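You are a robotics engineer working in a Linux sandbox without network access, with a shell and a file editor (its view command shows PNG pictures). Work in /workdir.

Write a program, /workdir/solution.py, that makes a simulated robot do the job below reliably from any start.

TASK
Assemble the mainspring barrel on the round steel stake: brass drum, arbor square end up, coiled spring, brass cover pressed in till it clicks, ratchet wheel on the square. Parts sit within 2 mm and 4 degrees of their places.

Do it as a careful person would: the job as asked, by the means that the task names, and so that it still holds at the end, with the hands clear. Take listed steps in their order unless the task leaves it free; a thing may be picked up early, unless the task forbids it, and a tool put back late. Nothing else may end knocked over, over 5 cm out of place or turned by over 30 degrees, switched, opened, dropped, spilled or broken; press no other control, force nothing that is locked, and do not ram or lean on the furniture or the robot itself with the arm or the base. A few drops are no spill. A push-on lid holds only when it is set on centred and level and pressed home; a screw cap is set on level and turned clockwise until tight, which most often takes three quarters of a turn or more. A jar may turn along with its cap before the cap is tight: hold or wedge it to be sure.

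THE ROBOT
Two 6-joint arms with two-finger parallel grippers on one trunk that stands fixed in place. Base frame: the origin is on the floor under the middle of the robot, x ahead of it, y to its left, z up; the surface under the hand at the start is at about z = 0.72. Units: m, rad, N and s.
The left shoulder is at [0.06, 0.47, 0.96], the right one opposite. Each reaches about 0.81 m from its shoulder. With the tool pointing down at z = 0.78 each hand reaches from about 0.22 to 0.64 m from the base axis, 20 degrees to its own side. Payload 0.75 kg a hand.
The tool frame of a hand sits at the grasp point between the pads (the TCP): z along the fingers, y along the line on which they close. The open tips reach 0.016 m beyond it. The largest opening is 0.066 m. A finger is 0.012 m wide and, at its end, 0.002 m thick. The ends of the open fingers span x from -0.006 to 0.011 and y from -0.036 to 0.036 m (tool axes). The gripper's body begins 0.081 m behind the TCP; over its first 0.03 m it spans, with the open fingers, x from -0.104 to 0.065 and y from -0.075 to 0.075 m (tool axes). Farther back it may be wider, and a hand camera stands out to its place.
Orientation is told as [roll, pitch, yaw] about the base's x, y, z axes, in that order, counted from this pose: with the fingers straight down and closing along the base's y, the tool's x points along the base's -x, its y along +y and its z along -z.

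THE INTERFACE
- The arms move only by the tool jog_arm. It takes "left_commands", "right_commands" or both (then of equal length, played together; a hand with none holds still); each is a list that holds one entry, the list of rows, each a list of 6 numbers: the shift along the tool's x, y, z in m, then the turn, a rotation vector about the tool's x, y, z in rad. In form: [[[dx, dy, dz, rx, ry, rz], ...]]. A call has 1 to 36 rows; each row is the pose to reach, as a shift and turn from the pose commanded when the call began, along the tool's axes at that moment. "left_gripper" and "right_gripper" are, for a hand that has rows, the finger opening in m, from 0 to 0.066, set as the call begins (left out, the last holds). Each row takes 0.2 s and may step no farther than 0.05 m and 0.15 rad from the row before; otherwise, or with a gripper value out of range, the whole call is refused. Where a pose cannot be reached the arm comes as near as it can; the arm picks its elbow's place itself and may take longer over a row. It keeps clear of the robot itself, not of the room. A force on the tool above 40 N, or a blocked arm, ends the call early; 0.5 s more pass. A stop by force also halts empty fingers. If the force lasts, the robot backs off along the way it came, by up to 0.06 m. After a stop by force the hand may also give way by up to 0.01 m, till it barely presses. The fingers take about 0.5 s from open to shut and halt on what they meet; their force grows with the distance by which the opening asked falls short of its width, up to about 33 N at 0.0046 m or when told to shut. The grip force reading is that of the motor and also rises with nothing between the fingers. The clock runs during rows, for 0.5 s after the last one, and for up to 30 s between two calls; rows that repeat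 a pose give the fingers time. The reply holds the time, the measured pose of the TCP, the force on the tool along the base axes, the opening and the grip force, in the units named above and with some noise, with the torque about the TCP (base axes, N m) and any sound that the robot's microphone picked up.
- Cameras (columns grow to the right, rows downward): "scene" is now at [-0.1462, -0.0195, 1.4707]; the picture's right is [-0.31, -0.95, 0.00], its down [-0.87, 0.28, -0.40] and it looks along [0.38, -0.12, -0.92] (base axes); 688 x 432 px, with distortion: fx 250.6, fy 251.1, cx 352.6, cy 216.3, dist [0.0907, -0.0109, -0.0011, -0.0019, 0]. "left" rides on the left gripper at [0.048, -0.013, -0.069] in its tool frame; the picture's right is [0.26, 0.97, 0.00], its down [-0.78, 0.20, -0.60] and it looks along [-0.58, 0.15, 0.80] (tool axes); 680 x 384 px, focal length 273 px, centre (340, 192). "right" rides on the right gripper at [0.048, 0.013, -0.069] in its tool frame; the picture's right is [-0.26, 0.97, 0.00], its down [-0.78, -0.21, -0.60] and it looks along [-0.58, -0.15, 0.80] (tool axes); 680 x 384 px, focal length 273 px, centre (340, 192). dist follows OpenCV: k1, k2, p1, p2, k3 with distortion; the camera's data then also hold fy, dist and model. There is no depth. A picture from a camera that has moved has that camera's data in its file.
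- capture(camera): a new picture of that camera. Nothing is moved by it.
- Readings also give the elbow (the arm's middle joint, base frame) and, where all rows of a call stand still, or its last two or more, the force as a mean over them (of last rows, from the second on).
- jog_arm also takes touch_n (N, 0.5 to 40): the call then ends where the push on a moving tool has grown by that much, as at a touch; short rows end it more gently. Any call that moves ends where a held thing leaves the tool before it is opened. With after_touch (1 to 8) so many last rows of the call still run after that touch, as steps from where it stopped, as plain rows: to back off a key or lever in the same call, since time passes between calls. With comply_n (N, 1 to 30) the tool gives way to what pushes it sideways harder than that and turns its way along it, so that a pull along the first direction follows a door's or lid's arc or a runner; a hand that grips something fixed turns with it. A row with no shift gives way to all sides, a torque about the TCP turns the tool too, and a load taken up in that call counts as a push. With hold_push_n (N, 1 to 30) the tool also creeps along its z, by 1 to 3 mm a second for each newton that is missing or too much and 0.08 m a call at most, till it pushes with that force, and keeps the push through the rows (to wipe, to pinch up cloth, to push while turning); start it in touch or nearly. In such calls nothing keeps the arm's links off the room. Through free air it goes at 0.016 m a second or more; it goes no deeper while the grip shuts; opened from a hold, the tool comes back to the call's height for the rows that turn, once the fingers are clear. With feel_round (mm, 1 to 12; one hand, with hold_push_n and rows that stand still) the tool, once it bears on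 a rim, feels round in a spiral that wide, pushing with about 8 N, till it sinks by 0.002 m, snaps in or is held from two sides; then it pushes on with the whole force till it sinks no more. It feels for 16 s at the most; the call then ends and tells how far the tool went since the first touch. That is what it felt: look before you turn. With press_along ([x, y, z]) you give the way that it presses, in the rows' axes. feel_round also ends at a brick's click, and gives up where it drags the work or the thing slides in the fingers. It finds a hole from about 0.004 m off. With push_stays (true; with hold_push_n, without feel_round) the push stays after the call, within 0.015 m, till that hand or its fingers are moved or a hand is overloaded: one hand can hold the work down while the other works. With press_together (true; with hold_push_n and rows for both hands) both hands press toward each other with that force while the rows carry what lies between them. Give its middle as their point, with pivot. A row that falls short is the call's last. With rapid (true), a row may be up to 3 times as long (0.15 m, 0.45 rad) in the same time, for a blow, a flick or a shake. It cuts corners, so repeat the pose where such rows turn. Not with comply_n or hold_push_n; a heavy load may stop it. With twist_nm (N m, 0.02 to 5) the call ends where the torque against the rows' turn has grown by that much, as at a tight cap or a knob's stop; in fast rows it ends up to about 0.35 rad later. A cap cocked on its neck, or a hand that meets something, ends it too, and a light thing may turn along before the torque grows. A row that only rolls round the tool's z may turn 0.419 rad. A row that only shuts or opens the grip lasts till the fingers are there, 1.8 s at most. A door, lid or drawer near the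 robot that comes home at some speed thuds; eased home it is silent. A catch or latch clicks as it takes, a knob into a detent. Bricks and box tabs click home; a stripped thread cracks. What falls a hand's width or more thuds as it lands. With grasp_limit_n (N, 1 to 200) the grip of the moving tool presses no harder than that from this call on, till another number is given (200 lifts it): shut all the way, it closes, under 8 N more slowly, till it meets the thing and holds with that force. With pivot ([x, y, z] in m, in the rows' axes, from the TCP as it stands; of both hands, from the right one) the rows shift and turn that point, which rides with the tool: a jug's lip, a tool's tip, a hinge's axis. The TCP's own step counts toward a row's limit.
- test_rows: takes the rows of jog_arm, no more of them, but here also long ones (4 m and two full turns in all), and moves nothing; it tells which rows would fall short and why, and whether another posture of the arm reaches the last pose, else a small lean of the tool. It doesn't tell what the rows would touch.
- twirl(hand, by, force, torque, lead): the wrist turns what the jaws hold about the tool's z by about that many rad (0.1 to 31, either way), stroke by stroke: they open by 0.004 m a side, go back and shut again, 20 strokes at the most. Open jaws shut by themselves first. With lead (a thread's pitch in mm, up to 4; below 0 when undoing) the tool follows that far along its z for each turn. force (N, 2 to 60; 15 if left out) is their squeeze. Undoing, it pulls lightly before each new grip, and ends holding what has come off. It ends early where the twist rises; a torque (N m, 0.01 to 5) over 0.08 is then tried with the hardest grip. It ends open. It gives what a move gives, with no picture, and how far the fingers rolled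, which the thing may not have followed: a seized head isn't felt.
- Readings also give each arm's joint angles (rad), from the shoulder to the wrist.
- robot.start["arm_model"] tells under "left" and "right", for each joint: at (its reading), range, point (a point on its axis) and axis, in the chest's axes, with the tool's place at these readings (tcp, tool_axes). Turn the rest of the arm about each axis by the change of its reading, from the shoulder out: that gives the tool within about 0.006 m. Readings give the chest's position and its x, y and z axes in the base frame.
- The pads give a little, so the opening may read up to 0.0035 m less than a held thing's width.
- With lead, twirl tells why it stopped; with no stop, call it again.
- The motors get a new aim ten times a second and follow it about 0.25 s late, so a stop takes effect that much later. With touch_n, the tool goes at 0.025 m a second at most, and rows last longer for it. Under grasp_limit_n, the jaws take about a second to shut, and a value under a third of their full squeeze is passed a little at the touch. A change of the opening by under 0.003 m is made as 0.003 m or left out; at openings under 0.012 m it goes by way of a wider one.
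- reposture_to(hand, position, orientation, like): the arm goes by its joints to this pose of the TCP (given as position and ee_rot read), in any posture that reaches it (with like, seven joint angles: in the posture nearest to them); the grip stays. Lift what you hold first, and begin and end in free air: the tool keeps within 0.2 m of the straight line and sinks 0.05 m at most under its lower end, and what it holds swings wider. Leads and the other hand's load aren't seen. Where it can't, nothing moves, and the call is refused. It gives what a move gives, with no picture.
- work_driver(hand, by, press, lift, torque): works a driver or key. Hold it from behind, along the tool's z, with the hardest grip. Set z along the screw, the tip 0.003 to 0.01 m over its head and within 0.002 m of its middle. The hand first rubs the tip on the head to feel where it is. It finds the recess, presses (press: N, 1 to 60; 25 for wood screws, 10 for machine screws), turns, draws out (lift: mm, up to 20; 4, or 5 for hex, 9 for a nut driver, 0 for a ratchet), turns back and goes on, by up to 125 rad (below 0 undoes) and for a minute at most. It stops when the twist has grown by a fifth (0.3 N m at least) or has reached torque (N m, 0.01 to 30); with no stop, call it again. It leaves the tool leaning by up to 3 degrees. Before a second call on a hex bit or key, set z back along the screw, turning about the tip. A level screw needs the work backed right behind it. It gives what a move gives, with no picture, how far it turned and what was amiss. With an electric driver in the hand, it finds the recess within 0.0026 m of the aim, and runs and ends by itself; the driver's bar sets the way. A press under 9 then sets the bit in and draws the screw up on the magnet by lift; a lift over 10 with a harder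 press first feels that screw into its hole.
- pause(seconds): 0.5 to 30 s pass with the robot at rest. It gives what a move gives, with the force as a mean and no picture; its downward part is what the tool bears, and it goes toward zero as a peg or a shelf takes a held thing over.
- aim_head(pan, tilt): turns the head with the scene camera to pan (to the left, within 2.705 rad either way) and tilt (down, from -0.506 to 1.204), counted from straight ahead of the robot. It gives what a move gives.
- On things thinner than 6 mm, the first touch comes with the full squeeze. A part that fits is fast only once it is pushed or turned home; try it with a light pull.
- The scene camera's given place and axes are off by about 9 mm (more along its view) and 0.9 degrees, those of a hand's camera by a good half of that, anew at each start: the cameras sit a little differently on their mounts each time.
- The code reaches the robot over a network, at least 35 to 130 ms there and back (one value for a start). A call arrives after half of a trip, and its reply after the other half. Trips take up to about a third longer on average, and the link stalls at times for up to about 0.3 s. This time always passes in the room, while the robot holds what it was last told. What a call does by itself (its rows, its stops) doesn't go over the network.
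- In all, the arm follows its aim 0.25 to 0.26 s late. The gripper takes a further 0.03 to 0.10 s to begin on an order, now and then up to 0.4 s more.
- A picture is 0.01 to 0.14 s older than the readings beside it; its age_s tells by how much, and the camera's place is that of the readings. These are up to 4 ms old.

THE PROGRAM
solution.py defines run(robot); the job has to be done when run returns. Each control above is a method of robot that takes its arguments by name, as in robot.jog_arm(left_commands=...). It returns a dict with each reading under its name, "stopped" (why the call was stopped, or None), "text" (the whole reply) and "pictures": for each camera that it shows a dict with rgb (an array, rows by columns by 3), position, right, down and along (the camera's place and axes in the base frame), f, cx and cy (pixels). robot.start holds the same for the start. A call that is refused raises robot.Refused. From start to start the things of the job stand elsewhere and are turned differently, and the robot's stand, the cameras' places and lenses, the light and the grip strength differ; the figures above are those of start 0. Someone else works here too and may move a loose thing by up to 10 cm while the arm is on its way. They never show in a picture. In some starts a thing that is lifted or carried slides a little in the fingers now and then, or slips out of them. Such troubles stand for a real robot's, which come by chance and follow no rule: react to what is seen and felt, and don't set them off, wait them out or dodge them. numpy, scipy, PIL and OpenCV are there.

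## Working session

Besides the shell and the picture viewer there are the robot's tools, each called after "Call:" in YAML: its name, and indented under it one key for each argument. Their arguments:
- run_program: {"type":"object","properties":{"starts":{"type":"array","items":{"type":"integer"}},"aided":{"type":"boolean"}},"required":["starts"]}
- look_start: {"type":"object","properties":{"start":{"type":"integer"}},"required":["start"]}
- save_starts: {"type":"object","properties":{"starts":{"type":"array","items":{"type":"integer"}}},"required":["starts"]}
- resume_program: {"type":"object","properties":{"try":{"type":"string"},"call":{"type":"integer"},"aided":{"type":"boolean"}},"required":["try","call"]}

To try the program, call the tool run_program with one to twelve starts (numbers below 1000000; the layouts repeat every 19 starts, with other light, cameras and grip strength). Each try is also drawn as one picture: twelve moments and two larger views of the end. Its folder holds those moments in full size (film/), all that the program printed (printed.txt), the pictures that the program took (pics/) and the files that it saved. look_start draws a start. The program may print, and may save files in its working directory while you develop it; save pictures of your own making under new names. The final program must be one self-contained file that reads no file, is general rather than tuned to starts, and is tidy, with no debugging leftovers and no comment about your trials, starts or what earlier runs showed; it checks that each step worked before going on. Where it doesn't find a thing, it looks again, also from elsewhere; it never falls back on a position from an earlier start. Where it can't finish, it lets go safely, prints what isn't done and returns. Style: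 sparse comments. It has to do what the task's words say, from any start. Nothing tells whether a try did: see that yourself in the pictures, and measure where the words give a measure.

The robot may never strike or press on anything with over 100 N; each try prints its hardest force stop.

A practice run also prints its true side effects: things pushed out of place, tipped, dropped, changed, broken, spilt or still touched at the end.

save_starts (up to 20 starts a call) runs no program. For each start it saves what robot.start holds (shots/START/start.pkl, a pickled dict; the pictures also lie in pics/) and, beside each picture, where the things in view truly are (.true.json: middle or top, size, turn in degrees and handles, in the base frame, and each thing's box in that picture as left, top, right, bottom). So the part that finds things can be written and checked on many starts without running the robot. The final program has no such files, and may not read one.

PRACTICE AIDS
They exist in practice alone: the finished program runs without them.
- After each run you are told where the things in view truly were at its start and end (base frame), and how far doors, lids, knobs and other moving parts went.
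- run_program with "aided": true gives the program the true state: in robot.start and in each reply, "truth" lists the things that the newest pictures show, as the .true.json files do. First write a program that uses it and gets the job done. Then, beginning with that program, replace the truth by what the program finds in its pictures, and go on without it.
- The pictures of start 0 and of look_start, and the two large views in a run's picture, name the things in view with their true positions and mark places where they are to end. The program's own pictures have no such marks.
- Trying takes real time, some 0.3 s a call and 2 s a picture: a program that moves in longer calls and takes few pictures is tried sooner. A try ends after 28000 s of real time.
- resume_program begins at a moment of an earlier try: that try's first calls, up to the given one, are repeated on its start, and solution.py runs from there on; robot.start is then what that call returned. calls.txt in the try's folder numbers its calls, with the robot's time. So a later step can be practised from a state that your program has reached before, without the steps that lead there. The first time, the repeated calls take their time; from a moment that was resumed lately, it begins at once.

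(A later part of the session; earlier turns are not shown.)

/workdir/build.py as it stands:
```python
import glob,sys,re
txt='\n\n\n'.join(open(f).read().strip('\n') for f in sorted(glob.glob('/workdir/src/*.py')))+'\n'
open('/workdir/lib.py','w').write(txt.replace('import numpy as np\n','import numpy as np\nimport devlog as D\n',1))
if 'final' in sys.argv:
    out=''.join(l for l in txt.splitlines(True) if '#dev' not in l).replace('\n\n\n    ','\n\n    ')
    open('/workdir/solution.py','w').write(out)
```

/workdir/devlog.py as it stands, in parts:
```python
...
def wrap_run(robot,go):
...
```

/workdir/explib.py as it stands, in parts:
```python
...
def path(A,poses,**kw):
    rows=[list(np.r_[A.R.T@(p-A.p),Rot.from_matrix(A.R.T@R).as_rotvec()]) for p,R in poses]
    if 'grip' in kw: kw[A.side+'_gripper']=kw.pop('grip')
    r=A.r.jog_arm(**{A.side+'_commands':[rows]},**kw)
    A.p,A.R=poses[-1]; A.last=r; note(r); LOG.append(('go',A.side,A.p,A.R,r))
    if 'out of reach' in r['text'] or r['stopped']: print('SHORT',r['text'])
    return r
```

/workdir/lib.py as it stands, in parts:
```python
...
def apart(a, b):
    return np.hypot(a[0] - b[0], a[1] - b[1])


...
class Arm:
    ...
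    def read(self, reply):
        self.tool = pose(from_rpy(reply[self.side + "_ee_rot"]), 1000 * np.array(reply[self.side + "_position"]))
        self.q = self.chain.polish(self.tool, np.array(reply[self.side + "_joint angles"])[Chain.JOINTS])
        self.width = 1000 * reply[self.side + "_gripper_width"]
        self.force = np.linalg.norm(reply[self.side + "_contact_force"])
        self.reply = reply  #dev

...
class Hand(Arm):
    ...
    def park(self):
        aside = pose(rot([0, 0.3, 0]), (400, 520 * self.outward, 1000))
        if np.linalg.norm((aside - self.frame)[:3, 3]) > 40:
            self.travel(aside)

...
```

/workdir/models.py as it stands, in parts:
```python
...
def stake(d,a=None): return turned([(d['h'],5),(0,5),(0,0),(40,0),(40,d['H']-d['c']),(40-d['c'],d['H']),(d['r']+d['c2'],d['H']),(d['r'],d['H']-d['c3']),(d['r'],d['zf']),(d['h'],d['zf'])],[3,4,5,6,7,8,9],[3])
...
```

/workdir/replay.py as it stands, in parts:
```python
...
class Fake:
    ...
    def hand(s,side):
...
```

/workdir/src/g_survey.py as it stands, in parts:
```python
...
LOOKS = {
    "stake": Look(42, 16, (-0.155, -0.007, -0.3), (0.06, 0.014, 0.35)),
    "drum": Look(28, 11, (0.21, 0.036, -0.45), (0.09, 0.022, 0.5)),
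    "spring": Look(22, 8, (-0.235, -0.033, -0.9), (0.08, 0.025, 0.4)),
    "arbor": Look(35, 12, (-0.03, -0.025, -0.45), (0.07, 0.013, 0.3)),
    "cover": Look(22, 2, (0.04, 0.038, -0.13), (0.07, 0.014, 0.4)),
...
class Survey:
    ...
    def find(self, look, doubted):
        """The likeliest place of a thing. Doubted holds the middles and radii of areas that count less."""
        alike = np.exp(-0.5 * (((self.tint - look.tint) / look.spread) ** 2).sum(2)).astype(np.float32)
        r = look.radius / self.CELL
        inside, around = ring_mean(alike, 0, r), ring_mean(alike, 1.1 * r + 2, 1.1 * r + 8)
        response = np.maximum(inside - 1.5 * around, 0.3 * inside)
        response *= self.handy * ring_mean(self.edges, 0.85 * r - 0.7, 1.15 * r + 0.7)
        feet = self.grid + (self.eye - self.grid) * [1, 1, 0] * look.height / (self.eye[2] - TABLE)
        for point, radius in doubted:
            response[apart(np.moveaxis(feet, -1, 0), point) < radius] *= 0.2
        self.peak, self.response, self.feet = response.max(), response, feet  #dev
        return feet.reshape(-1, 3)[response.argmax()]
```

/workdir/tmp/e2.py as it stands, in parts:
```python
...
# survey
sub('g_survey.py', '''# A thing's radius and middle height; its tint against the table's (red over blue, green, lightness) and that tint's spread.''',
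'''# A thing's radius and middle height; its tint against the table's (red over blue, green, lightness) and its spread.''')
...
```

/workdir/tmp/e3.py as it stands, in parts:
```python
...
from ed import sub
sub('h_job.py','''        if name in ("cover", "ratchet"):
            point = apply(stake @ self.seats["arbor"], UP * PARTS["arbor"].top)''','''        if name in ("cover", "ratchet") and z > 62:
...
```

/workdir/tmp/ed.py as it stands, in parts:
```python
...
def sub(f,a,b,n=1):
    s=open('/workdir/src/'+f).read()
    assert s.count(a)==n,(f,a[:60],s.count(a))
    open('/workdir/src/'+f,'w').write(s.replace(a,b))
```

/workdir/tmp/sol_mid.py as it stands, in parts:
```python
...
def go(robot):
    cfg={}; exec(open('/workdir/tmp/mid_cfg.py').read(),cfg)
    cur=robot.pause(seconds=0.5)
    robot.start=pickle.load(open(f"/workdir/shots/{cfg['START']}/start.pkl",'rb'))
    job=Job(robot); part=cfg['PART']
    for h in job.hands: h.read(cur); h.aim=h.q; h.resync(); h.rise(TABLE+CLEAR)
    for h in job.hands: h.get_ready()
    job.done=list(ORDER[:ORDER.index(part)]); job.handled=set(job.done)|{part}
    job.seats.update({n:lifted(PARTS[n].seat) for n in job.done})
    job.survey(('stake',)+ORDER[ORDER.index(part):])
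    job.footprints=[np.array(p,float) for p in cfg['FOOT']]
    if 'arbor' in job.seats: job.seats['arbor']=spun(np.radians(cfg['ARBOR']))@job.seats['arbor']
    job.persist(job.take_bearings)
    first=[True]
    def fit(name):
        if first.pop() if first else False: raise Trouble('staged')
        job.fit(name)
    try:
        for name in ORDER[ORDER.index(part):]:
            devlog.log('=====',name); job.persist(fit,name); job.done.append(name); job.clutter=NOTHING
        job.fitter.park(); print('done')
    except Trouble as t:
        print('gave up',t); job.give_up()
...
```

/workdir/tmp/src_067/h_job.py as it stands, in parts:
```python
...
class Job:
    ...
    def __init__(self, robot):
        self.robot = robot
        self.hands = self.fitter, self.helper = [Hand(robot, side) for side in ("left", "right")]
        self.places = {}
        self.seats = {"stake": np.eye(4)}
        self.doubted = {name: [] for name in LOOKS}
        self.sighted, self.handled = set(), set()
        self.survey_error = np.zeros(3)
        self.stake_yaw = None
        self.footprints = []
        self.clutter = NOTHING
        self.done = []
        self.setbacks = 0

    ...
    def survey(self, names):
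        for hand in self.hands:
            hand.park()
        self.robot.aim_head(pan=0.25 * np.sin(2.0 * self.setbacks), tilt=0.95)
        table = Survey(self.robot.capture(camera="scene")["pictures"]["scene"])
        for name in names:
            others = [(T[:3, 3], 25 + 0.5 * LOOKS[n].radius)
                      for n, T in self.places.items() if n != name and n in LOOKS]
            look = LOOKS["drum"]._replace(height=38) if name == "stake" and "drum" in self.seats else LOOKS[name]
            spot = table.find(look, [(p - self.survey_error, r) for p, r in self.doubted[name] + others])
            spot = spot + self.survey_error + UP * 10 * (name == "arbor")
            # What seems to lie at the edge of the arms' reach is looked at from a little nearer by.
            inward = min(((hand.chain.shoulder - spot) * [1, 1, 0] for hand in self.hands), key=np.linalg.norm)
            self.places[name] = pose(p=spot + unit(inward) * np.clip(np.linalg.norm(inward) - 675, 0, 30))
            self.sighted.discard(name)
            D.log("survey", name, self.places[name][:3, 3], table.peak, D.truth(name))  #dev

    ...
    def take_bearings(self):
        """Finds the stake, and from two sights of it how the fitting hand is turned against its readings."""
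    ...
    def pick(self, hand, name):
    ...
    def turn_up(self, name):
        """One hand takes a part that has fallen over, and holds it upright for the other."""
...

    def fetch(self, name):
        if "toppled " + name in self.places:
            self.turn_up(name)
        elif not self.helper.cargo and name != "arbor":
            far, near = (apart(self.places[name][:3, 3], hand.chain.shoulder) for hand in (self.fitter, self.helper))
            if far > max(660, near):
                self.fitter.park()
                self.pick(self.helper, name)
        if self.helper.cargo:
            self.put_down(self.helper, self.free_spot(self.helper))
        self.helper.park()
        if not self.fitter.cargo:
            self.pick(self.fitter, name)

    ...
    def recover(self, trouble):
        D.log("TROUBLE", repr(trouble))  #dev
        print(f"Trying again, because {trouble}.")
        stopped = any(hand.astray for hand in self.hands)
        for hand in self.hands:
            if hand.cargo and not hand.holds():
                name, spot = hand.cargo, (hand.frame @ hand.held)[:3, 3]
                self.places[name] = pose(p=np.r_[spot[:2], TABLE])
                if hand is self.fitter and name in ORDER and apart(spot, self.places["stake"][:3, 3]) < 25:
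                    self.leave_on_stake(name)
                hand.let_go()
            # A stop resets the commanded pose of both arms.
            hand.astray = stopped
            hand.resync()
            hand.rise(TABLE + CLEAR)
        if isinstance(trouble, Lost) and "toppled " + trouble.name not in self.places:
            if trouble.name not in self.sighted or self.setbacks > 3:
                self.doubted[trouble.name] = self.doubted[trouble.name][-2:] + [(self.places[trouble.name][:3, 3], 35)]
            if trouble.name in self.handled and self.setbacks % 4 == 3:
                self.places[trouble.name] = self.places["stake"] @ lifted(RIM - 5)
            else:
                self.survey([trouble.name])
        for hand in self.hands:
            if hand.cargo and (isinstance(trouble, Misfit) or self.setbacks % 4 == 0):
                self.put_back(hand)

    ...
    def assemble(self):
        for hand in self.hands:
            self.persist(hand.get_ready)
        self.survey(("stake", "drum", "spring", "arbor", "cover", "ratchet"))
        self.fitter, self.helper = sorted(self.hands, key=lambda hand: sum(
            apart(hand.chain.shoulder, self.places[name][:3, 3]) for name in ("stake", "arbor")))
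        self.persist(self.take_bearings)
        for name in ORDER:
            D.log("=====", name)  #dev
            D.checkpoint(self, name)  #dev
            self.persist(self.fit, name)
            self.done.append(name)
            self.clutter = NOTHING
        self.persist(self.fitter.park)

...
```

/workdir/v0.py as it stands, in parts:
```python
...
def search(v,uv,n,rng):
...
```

```bash
cd /workdir; python3 - <<'E'
import sys
sys.path.insert(0,'/workdir/tmp')
from ed import sub
sub('g_survey.py','''Doubted holds the middles and radii of areas that count less."""''','''Doubted holds the middles, radii and weights of areas that count less."""''')
sub('g_survey.py','''        for point, radius in doubted:
            response[apart(np.moveaxis(feet, -1, 0), point) < radius] *= 0.2
''','''        for point, radius, weight in doubted:
            response[apart(np.moveaxis(feet, -1, 0), point) < radius] *= weight
''')
sub('h_job.py','''            others = [(T[:3, 3], 25 + 0.5 * LOOKS[n].radius)
                      for n, T in self.places.items() if n != name and n in LOOKS]
''','''            doubted = [(p, 35, 0.2 if age < 3 else 0.5) for age, p in enumerate(reversed(self.misses[name]))]
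            doubted += [(T[:3, 3], 25 + 0.5 * LOOKS[n].radius, 0.2)
                        for n, T in self.places.items() if n != name and n in LOOKS]
''')
sub('h_job.py','''[(p - self.survey_error, r) for p, r in self.doubted[name] + others])''','''[(p - self.survey_error, radius, weight) for p, radius, weight in doubted])''')
sub('h_job.py','''        self.doubted = {name: [] for name in LOOKS}
''','''        self.misses = {name: [] for name in LOOKS}
''')
sub('h_job.py','''                self.doubted[trouble.name] = self.doubted[trouble.name][-2:] + [(self.places[trouble.name][:3, 3], 35)]
''','''                self.misses[trouble.name].append(self.places[trouble.name][:3, 3])
''')
sub('h_job.py','''        self.fitter, self.helper = sorted(self.hands, key=lambda hand: sum(
            apart(hand.chain.shoulder, self.places[name][:3, 3]) for name in ("stake", "arbor")))
''','''        self.fitter, self.helper = sorted(self.hands, key=self.remoteness)
        if getattr(D, "WRONG", False):  #dev
            self.fitter, self.helper = self.helper, self.fitter  #dev
''')
sub('h_job.py','''    def fetch(self, name):
        if "toppled " + name in self.places:
            self.turn_up(name)
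        elif not self.helper.cargo and name != "arbor":
            far, near = (apart(self.places[name][:3, 3], hand.chain.shoulder) for hand in (self.fitter, self.helper))
            if far > max(660, near):
                self.fitter.park()
                self.pick(self.helper, name)
''','''    def remoteness(self, hand):
        """The arbor can't be stood on the table, so the fitting hand has to reach it as well as the stake."""
        return sum(apart(hand.chain.shoulder, self.places[name][:3, 3]) for name in ("stake", "arbor"))

    def change_hands(self):
        self.fitter.park()
        self.fitter, self.helper, self.stake_yaw = self.helper, self.fitter, None
        self.take_bearings()

    def fetch(self, name):
        if "toppled " + name in self.places:
            self.turn_up(name)
        elif not any(hand.cargo for hand in self.hands):
            far, near = (apart(self.places[name][:3, 3], hand.chain.shoulder) for hand in (self.fitter, self.helper))
            if name == "arbor":
                if far > 700 and self.remoteness(self.helper) < self.remoteness(self.fitter) - 50:
                    self.change_hands()
            elif far > max(660, near):
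                self.fitter.park()
                self.pick(self.helper, name)
''')
E
grep -n "doubted" src/*.py tmp/sol_*.py; cat tmp/sol_dev.py; cat src/z_run.py; grep -n "def park" -A22 src/*.py; ls; sed -n 1,80p dbg.py 2>/dev/null
```

```text
src/g_survey.py:75:    def find(self, look, doubted):
src/g_survey.py:83:        for point, radius, weight in doubted:
src/h_job.py:28:            doubted = [(p, 35, 0.2 if age < 3 else 0.5) for age, p in enumerate(reversed(self.misses[name]))]
src/h_job.py:29:            doubted += [(T[:3, 3], 25 + 0.5 * LOOKS[n].radius, 0.2)
src/h_job.py:32:            spot = table.find(look, [(p - self.survey_error, radius, weight) for p, radius, weight in doubted])
tmp/sol_res.py:7:    job.handled=set(job.done); job.doubted={n:[] for n in LOOKS}
import sys; sys.path.insert(0,'/workdir')
import lib, devlog
def run(robot):
    devlog.wrap_run(robot, lib.run)
def run(robot):
    job = Job(robot)
    try:
        job.assemble()
    except Exception as trouble:
        D.log("GIVE UP", __import__("traceback").format_exc())  #dev
        job.give_up()
        print(f"Not done: {', '.join(name for name in ORDER if name not in job.done)}, because {trouble}.")
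    else:
        print("The barrel is assembled.")
src/e_hand.py:18:    def park(self):
src/e_hand.py-19-        aside = pose(rot([0, 0.3, 0]), (400, 520 * self.outward, 1000))
src/e_hand.py-20-        if np.linalg.norm((aside - self.frame)[:3, 3]) > 40:
src/e_hand.py-21-            self.travel(aside)
src/e_hand.py-22-
src/e_hand.py-23-    def get_ready(self):
src/e_hand.py-24-        shots = [(View(self.robot.start["pictures"][self.side]), 1000 * self.robot.start[self.side + "_gripper_width"])]
src/e_hand.py-25-        self.resync()
src/e_hand.py-26-        self.park()
src/e_hand.py-27-        for opening in (40, 66):
src/e_hand.py-28-            self.set_grip(opening)
src/e_hand.py-29-            shots.append((self.picture(), self.width))
src/e_hand.py-30-        self.calibrate(shots)
src/e_hand.py-31-
src/e_hand.py-32-    def calibrate(self, shots):
src/e_hand.py-33-        """Finds where the finger tips are in the camera's frame, from pictures and their openings."""
src/e_hand.py-34-        prior = Prior(self.nominal, 8, 8, 0.006, 0.006)
src/e_hand.py-35-        shots = [(view, finger_tips(width)) for view, width in shots]
src/e_hand.py-36-        tries = [view.fit(shape, T, prior, (4, 3, 2, 1.4, 1, 0.7, 0.5, 0.4))
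src/e_hand.py-37-                 for view, shape in shots for T in view.candidates(shape, self.nominal, 22, 14, count=2)]
src/e_hand.py-38-        scored = [(np.mean([view.score(shape, T) for view, shape in shots]), T) for T in tries]
src/e_hand.py-39-        self.tips = best([(0.0, self.nominal)] + scored)[1]
src/e_hand.py-40-        D.log("calibrated", self.side, best(scored)[0], (inv(self.nominal) @ self.tips)[:3, 3])  #dev
__pycache__
build.py
chk.py
crop.py
data.py
dev.py
devlog.py
dims.py
exp.py
explib.py
ins.py
layouts.txt
lg.sh
lib.py
m2.py
meas.py
models.py
mont.py
moved.py
mv.py
offs.py
outs.py
pics
plot.py
replay.py
runs
scenes.py
shots
slides.py
solution.py
src
start0
surv.py
tmp
tsurv.py
twide.py
v0.py
viz.py
zoom.py
```

```bash
cd /workdir; python3 build.py; grep -n "import.* D\|^D *=\|as D" lib.py; cat layouts.txt | head -40; cat > tmp/sol_wrong.py <<'E'
import sys; sys.path.insert(0,'/workdir')
import lib, devlog
def run(robot):
    lib.D.WRONG = True
    devlog.wrap_run(robot, lib.run)
E
cp tmp/sol_wrong.py solution.py
```

```text
9:import devlog as D
== 0 [0.3716, 0.1918, 1.0313] [0.3351, -0.1153, 0.9982] [-0.311, 1.161] [-0.0, -0.0001, 0.9599] [-0.1462 -0.0195  1.4707] (432, 688, 3) (384, 680, 3) 272.6 272.6 None
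    toothed barrel drum [0.315, 0.176, 0.731] [0.06, 0.06, 0.023] 76.0 [0.72, 0.743]
    barrel arbor [0.405, 0.2, 0.758] [0.014, 0.014, 0.057] -85.0 [0.73, 0.787]
    coiled mainspring [0.44, 0.11, 0.727] [0.042, 0.042, 0.015] 66.0 [0.72, 0.735]
    ratchet wheel [0.32, -0.096, 0.726] [0.033, 0.033, 0.011] 10.0 [0.72, 0.731]
    barrel cover [0.33, -0.326, 0.725] [0.047, 0.047, 0.011] 128.0 [0.72, 0.731]
    arbor block [0.405, 0.2, 0.731] [0.06, 0.06, 0.022] -85.0 [0.72, 0.742]
    round steel stake [0.42, 0.0, 0.735] [0.08, 0.08, 0.03] -90.0 [0.72, 0.75]
    solder reel [0.545, 0.105, 0.732] [0.052, 0.052, 0.024] 90.0 [0.72, 0.744]
    socket switch [0.578, -0.016, 0.751] None None None
    steel parts tray [0.56, 0.225, 0.729] [0.13, 0.09, 0.018] 92.0 [0.72, 0.738]
    soldering iron rest [0.67, 0.13, 0.736] [0.11, 0.06, 0.032] 90.0 [0.72, 0.752]
    lighter button [0.687, -0.162, 0.725] None None None
== 1 [0.4191, 0.2198, 0.9696] [0.3223, -0.1457, 1.0192] [0.232, 0.836] [-0.0, 0.0001, 0.96] [-0.1177  0.021   1.4906] (432, 688, 3) (384, 680, 3) 272.6 272.6 None
    toothed barrel drum [0.397, 0.131, 0.731] [0.06, 0.06, 0.023] 168.0 [0.72, 0.743]
    barrel arbor [0.456, 0.241, 0.758] [0.014, 0.014, 0.057] -87.0 [0.73, 0.787]
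    coiled mainspring [0.334, -0.146, 0.727] [0.042, 0.042, 0.015] -38.0 [0.72, 0.735]
    ratchet wheel [0.33, -0.043, 0.726] [0.033, 0.033, 0.011] -90.0 [0.72, 0.731]
    barrel cover [0.494, -0.094, 0.725] [0.047, 0.047, 0.011] 62.0 [0.72, 0.731]
    arbor block [0.456, 0.241, 0.731] [0.06, 0.06, 0.022] -87.0 [0.72, 0.742]
    steel parts tray [0.56, 0.225, 0.729] [0.13, 0.09, 0.018] 92.0 [0.72, 0.738]
    solder reel [0.545, 0.105, 0.732] [0.052, 0.052, 0.024] 90.0 [0.72, 0.744]
    round steel stake [0.42, 0.0, 0.735] [0.08, 0.08, 0.03] -90.0 [0.72, 0.75]
    socket switch [0.578, -0.016, 0.751] None None None
    soldering iron rest [0.67, 0.13, 0.736] [0.11, 0.06, 0.032] 90.0 [0.72, 0.752]
== 2 [0.4622, 0.3619, 0.9915] [0.4548, -0.7143, 0.9335] [0.023, 0.89] [-0.0, 0.0001, 0.96] [-0.1229  0.0018  1.4909] (432, 688, 3) (384, 680, 3) 272.6 272.6 None
    toothed barrel drum [0.417, 0.325, 0.731] [0.06, 0.06, 0.023] 115.0 [0.72, 0.743]
    barrel arbor [0.598, 0.337, 0.758] [0.014, 0.014, 0.057] -66.0 [0.73, 0.787]
    coiled mainspring [0.432, -0.082, 0.727] [0.042, 0.042, 0.015] 81.0 [0.72, 0.735]
    ratchet wheel [0.451, 0.053, 0.726] [0.033, 0.033, 0.011] 59.0 [0.72, 0.731]
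    barrel cover [0.526, -0.146, 0.725] [0.047, 0.047, 0.011] 64.0 [0.72, 0.731]
    arbor block [0.598, 0.337, 0.731] [0.06, 0.06, 0.022] -66.0 [0.72, 0.742]
    tub lid [0.688, -0.625, 0.756] [0.078, 0.078, 0.01] 90.0 [0.751, 0.761]
    black screw tub [0.688, -0.625, 0.739] [0.07, 0.07, 0.037] 90.0 [0.72, 0.757]
    steel parts tray [0.71, 0.325, 0.729] [0.13, 0.09, 0.018] 92.0 [0.72, 0.738]
    solder reel [0.695, 0.205, 0.732] [0.052, 0.052, 0.024] 90.0 [0.72, 0.744]
    round steel stake [0.57, 0.1, 0.735] [0.08, 0.08, 0.03] -90.0 [0.72, 0.75]
== 3 [0.3729, 0.1892, 1.0047] [0.3867, -0.1584, 0.9604] [0.138, 1.126] [0.0, -0.0, 0.96] [-0.1409  0.0092  1.473 ] (432, 688, 3) (384, 680, 3) 272.6 272.6 None
    toothed barrel drum [0.292, 0.165, 0.731] [0.06, 0.06, 0.023] 74.0 [0.72, 0.743]
    barrel arbor [0.341, 0.284, 0.758] [0.014, 0.014, 0.057] -65.0 [0.73, 0.787]
```

```bash
cd /workdir; python3 - <<'E'
import sys
sys.path.insert(0,'/workdir/tmp')
from ed import sub
sub('h_job.py','''        return sum(apart(hand.chain.shoulder, self.places[name][:3, 3]) for name in ("stake", "arbor"))
''','''        stake, arbor = (apart(hand.chain.shoulder, self.places[name][:3, 3]) for name in ("stake", "arbor"))
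        return stake + arbor + 10 * max(stake - 700, 0)
''')
E
python3 build.py; python3 - <<'E'
import re,numpy as np
for blk in open('/workdir/layouts.txt').read().split('== ')[1:]:
    g=lambda n:(lambda m:np.array(eval(m.group(1)))[:2]*1000 if m else None)(re.search(n+r' (\[.*?\])',blk))
    s,a=g('round steel stake'),g('barrel arbor')
    if s is None or a is None: print(blk[:2],'n/a'); continue
    print(blk[:2],[(int(np.hypot(*(s-sh))),int(np.hypot(*(a-sh)))) for sh in ((60,470),(60,-470))])
E
```

```text
0  [(592, 438), (592, 753)]
1  [(592, 457), (592, 813)]
2  [(630, 554), (764, 969)]
3  [(516, 336), (674, 804)]
4  [(623, 419), (623, 755)]
5  [(590, 461), (732, 844)]
6  [(657, 538), (657, 804)]
7  [(445, 213), (693, 877)]
8  [(592, 383), (592, 723)]
9  [(553, 393), (632, 832)]
10 [(657, 448), (657, 749)]
11 [(623, 462), (623, 774)]
12 [(586, 464), (662, 808)]
13 [(553, 372), (632, 764)]
14 [(622, 444), (694, 846)]
15 [(586, 392), (662, 850)]
16 [(516, 351), (674, 788)]
17 [(552, 389), (702, 841)]
18 [(590, 401), (732, 803)]
```

Call:
run_program:
  starts: [272,0,3,12]
  aided: true

```text
start 272: the program ran to its end; ended at 675 s after 419 calls; force stops 0; side effects: none; picture: runs/068_start272/film.png
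truly, at the start (base frame, m): toothed barrel drum middle [0.532, -0.175, 0.731], turned -22.0 degrees; barrel arbor middle [0.52, 0.19, 0.758], turned -85.0 degrees; coiled mainspring middle [0.438, 0.216, 0.727], turned -9.0 degrees; ratchet wheel middle [0.413, -0.259, 0.726], turned -69.0 degrees; barrel cover middle [0.428, -0.117, 0.725], turned -88.0 degrees; round steel stake middle [0.52, 0.0, 0.735], turned -90.0 degrees; arbor block middle [0.52, 0.19, 0.731], turned -85.0 degrees; socket switch middle [0.678, -0.016, 0.751], turned to -12.0 degrees (shut -12.0, open 12.0); solder reel middle [0.645, 0.105, 0.732], turned 90.0 degrees
truly, at the end (base frame, m): toothed barrel drum middle [0.52, 0.002, 0.757], turned 19.0 degrees; barrel arbor middle [0.52, 0.002, 0.766], turned -73.0 degrees; ratchet wheel middle [0.52, 0.001, 0.783], turned 17.0 degrees; barrel cover middle [0.52, 0.002, 0.772], turned -93.0 degrees; tub lid middle [0.638, -0.725, 0.756], turned 90.0 degrees; black screw tub middle [0.638, -0.725, 0.739], turned 90.0 degrees
truly, parts that move: socket switch turns from -12 (shut) to 12 (open) degrees: -12 at the start, -12 to -12 on the way, -12 at the end
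Trying again, because the spring has slid to the very tips of the fingers.
Trying again, because the spring has slid to the very tips of the fingers.
Trying again, because the cover was not found within reach.
The barrel is assembled.

start 0: the program ran to its end; ended at 527 s after 346 calls; force stops 0; side effects: none; picture: runs/068_start0/film.png
truly, at the start (base frame, m): toothed barrel drum middle [0.315, 0.176, 0.731], turned 76.0 degrees; barrel arbor middle [0.405, 0.2, 0.758], turned -85.0 degrees; coiled mainspring middle [0.44, 0.11, 0.727], turned 66.0 degrees; ratchet wheel middle [0.32, -0.096, 0.726], turned 10.0 degrees; barrel cover middle [0.33, -0.326, 0.725], turned 128.0 degrees; arbor block middle [0.405, 0.2, 0.731], turned -85.0 degrees; round steel stake middle [0.42, 0.0, 0.735], turned -90.0 degrees; solder reel middle [0.545, 0.105, 0.732], turned 90.0 degrees; socket switch middle [0.578, -0.016, 0.751], turned to -12.0 degrees (shut -12.0, open 12.0); steel parts tray middle [0.56, 0.225, 0.729], turned 92.0 degrees; soldering iron rest middle [0.67, 0.13, 0.736], turned 90.0 degrees; lighter button middle [0.687, -0.162, 0.725], slid to -0.0 (shut 0.0, open 0.004)
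truly, at the end (base frame, m): toothed barrel drum middle [0.42, 0.001, 0.757], turned -29.0 degrees; barrel arbor middle [0.42, 0.0, 0.766], turned -144.0 degrees; ratchet wheel middle [0.419, 0.0, 0.783], turned 36.0 degrees; barrel cover middle [0.42, 0.001, 0.772], turned -153.0 degrees; tub lid middle [0.538, -0.725, 0.756], turned 90.0 degrees; black screw tub middle [0.538, -0.725, 0.739], turned 90.0 degrees; arbor block middle [0.405, 0.199, 0.731], turned -86.0 degrees; steel parts tray middle [0.56, 0.225, 0.729], turned 92.0 degrees
truly, parts that move: socket switch turns from -12 (shut) to 12 (open) degrees: -12 at the start, -12 to -12 on the way, -12 at the end; lighter button slides from 0 (shut) to 4 (open) mm: -0 at the start, -0 to -0 on the way, -0 at the end
Trying again, because the drum was not found within reach.
The barrel is assembled.

start 3: the program ran to its end; ended at 666 s after 409 calls; force stops 0; side effects: none; picture: runs/068_start3/film.png
truly, at the start (base frame, m): toothed barrel drum middle [0.292, 0.165, 0.731], turned 74.0 degrees; barrel arbor middle [0.341, 0.284, 0.758], turned -65.0 degrees; coiled mainspring middle [0.337, -0.02, 0.727], turned 67.0 degrees; ratchet wheel middle [0.455, -0.07, 0.726], turned 89.0 degrees; barrel cover middle [0.461, -0.194, 0.725], turned 161.0 degrees; round steel stake middle [0.42, 0.1, 0.735], turned -90.0 degrees; arbor block middle [0.341, 0.284, 0.731], turned -65.0 degrees; solder reel middle [0.545, 0.205, 0.732], turned 90.0 degrees; socket switch middle [0.578, 0.084, 0.751], turned to -12.0 degrees (shut -12.0, open 12.0); steel parts tray middle [0.56, 0.325, 0.729], turned 92.0 degrees; lighter button middle [0.687, -0.062, 0.725], slid to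 -0.0 (shut 0.0, open 0.004); movement cover middle [0.706, -0.257, 0.722], turned 19.0 degrees; soldering iron rest middle [0.67, 0.23, 0.736], turned 90.0 degrees; orange lighter middle [0.723, -0.064, 0.725], turned -174.0 degrees; large plain gear middle [0.739, -0.202, 0.721], turned 90.0 degrees
truly, at the end (base frame, m): toothed barrel drum middle [0.421, 0.1, 0.757], turned 175.0 degrees; barrel arbor middle [0.421, 0.1, 0.766], turned -58.0 degrees; ratchet wheel middle [0.421, 0.1, 0.783], turned 122.0 degrees; barrel cover middle [0.421, 0.1, 0.772], turned -105.0 degrees; tub lid middle [0.538, -0.625, 0.756], turned 90.0 degrees; black screw tub middle [0.538, -0.625, 0.739], turned 90.0 degrees; arbor block middle [0.34, 0.284, 0.731], turned -65.0 degrees; steel parts tray middle [0.56, 0.325, 0.729], turned 92.0 degrees; solder reel middle [0.545, 0.205, 0.732], turned 90.0 degrees
truly, parts that move: socket switch turns from -12 (shut) to 12 (open) degrees: -12 at the start, -12 to -12 on the way, -12 at the end; lighter button slides from 0 (shut) to 4 (open) mm: -0 at the start, -0 to -0 on the way, -0 at the end; red power button slides from 0 (shut) to 3 (open) mm: -0 at the start, -0 to -0 on the way, -0 at the end
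Trying again, because the cover has slid to the very tips of the fingers.
The barrel is assembled.

start 12: the program ran to its end; ended at 598 s after 375 calls; force stops 0; side effects: none; picture: runs/068_start12/film.png
truly, at the start (base frame, m): toothed barrel drum middle [0.354, 0.185, 0.731], turned 99.0 degrees; barrel arbor middle [0.459, 0.233, 0.758], turned -112.0 degrees; coiled mainspring middle [0.34, -0.21, 0.727], turned -140.0 degrees; ratchet wheel middle [0.377, -0.052, 0.726], turned -147.0 degrees; barrel cover middle [0.523, -0.121, 0.725], turned -101.0 degrees; arbor block middle [0.459, 0.233, 0.731], turned -112.0 degrees; round steel stake middle [0.47, 0.05, 0.735], turned -90.0 degrees; solder reel middle [0.595, 0.155, 0.732], turned 90.0 degrees; socket switch middle [0.628, 0.034, 0.751], turned to -12.0 degrees (shut -12.0, open 12.0); steel parts tray middle [0.61, 0.275, 0.729], turned 92.0 degrees; soldering iron rest middle [0.72, 0.18, 0.736], turned 90.0 degrees
truly, at the end (base frame, m): toothed barrel drum middle [0.47, 0.051, 0.757], turned 75.0 degrees; barrel arbor middle [0.47, 0.051, 0.766], turned -171.0 degrees; ratchet wheel middle [0.469, 0.051, 0.783], turned 99.0 degrees; barrel cover middle [0.47, 0.051, 0.772], turned -127.0 degrees; tub lid middle [0.588, -0.675, 0.756], turned 90.0 degrees; black screw tub middle [0.588, -0.675, 0.739], turned 90.0 degrees; arbor block middle [0.46, 0.233, 0.731], turned -113.0 degrees; steel parts tray middle [0.61, 0.275, 0.729], turned 92.0 degrees
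truly, parts that move: socket switch turns from -12 (shut) to 12 (open) degrees: -12 at the start, -12 to -12 on the way, -12 at the end; meter dial turns from 0 (shut) to -100 (open) degrees: -0 at the start, -0 to -0 on the way, -0 at the end
Trying again, because the spring was not found within reach.
The barrel is assembled.
```

```bash
cd /workdir; python3 - <<'E'
import sys
sys.path.insert(0,'/workdir/tmp')
from ed import sub
sub('h_job.py','''        if getattr(D, "WRONG", False):  #dev
            self.fitter, self.helper = self.helper, self.fitter  #dev
''','')
E
sed -i 's/job.doubted=/job.misses=/' tmp/sol_res.py; python3 build.py; python3 build.py final; python3 -c "import solution"; python3 tmp/unused.py; grep -nE '\bD\.|#dev|truth' solution.py; awk 'length>120' solution.py; wc -l solution.py; cp solution.py tmp/final_d.py; cp -r src tmp/src_069; diff tmp/final_c.py solution.py
```

```text
triple blank []
1682 solution.py
1073a1074
>         dark = np.median(self.tint[:, np.abs(y[0]) < 300, 2], axis=1) < wood[2] - 0.4
1075a1077,1078
>         # The floor shows dark in front of the table's edge.
>         self.handy[x <= x[dark & (x[:, 0] < 450)].max(initial=0)] *= 0.1
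1078c1081
<         """The likeliest place of a thing. Doubted holds the middles and radii of areas that count less."""
---
>         """The likeliest place of a thing. Doubted holds the middles, radii and weights of areas that count less."""
1085,1086c1088,1089
<         for point, radius in doubted:
<             response[apart(np.moveaxis(feet, -1, 0), point) < radius] *= 0.2
---
>         for point, radius, weight in doubted:
>             response[apart(np.moveaxis(feet, -1, 0), point) < radius] *= weight
1100c1103
<         self.doubted = {name: [] for name in LOOKS}
---
>         self.misses = {name: [] for name in LOOKS}
1117,1118c1120,1122
<             others = [(T[:3, 3], 25 + 0.5 * LOOKS[n].radius)
<                       for n, T in self.places.items() if n != name and n in LOOKS]
---
>             doubted = [(p, 35, 0.2 if age < 3 else 0.5) for age, p in enumerate(reversed(self.misses[name]))]
>             doubted += [(T[:3, 3], 25 + 0.5 * LOOKS[n].radius, 0.2)
>                         for n, T in self.places.items() if n != name and n in LOOKS]
1120c1124
<             spot = table.find(look, [(p - self.survey_error, r) for p, r in self.doubted[name] + others])
---
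>             spot = table.find(look, [(p - self.survey_error, radius, weight) for p, radius, weight in doubted])
1467a1472,1481
>     def remoteness(self, hand):
>         """The arbor can't be stood on the table, so the fitting hand has to reach it as well as the stake."""
>         stake, arbor = (apart(hand.chain.shoulder, self.places[name][:3, 3]) for name in ("stake", "arbor"))
>         return stake + arbor + 10 * max(stake - 700, 0)
> 
>     def change_hands(self):
>         self.fitter.park()
>         self.fitter, self.helper, self.stake_yaw = self.helper, self.fitter, None
>         self.take_bearings()
> 
1471c1485
<         elif not self.helper.cargo and name != "arbor":
---
>         elif not any(hand.cargo for hand in self.hands):
1473c1487,1490
<             if far > max(660, near):
---
>             if name == "arbor":
>                 if far > 700 and self.remoteness(self.helper) < self.remoteness(self.fitter) - 50:
>                     self.change_hands()
>             elif far > max(660, near):
1604c1621
<                 self.doubted[trouble.name] = self.doubted[trouble.name][-2:] + [(self.places[trouble.name][:3, 3], 35)]
---
>                 self.misses[trouble.name].append(self.places[trouble.name][:3, 3])
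1636,1637c1653
<         self.fitter, self.helper = sorted(self.hands, key=lambda hand: sum(
<             apart(hand.chain.shoulder, self.places[name][:3, 3]) for name in ("stake", "arbor")))
---
>         self.fitter, self.helper = sorted(self.hands, key=self.remoteness)
```

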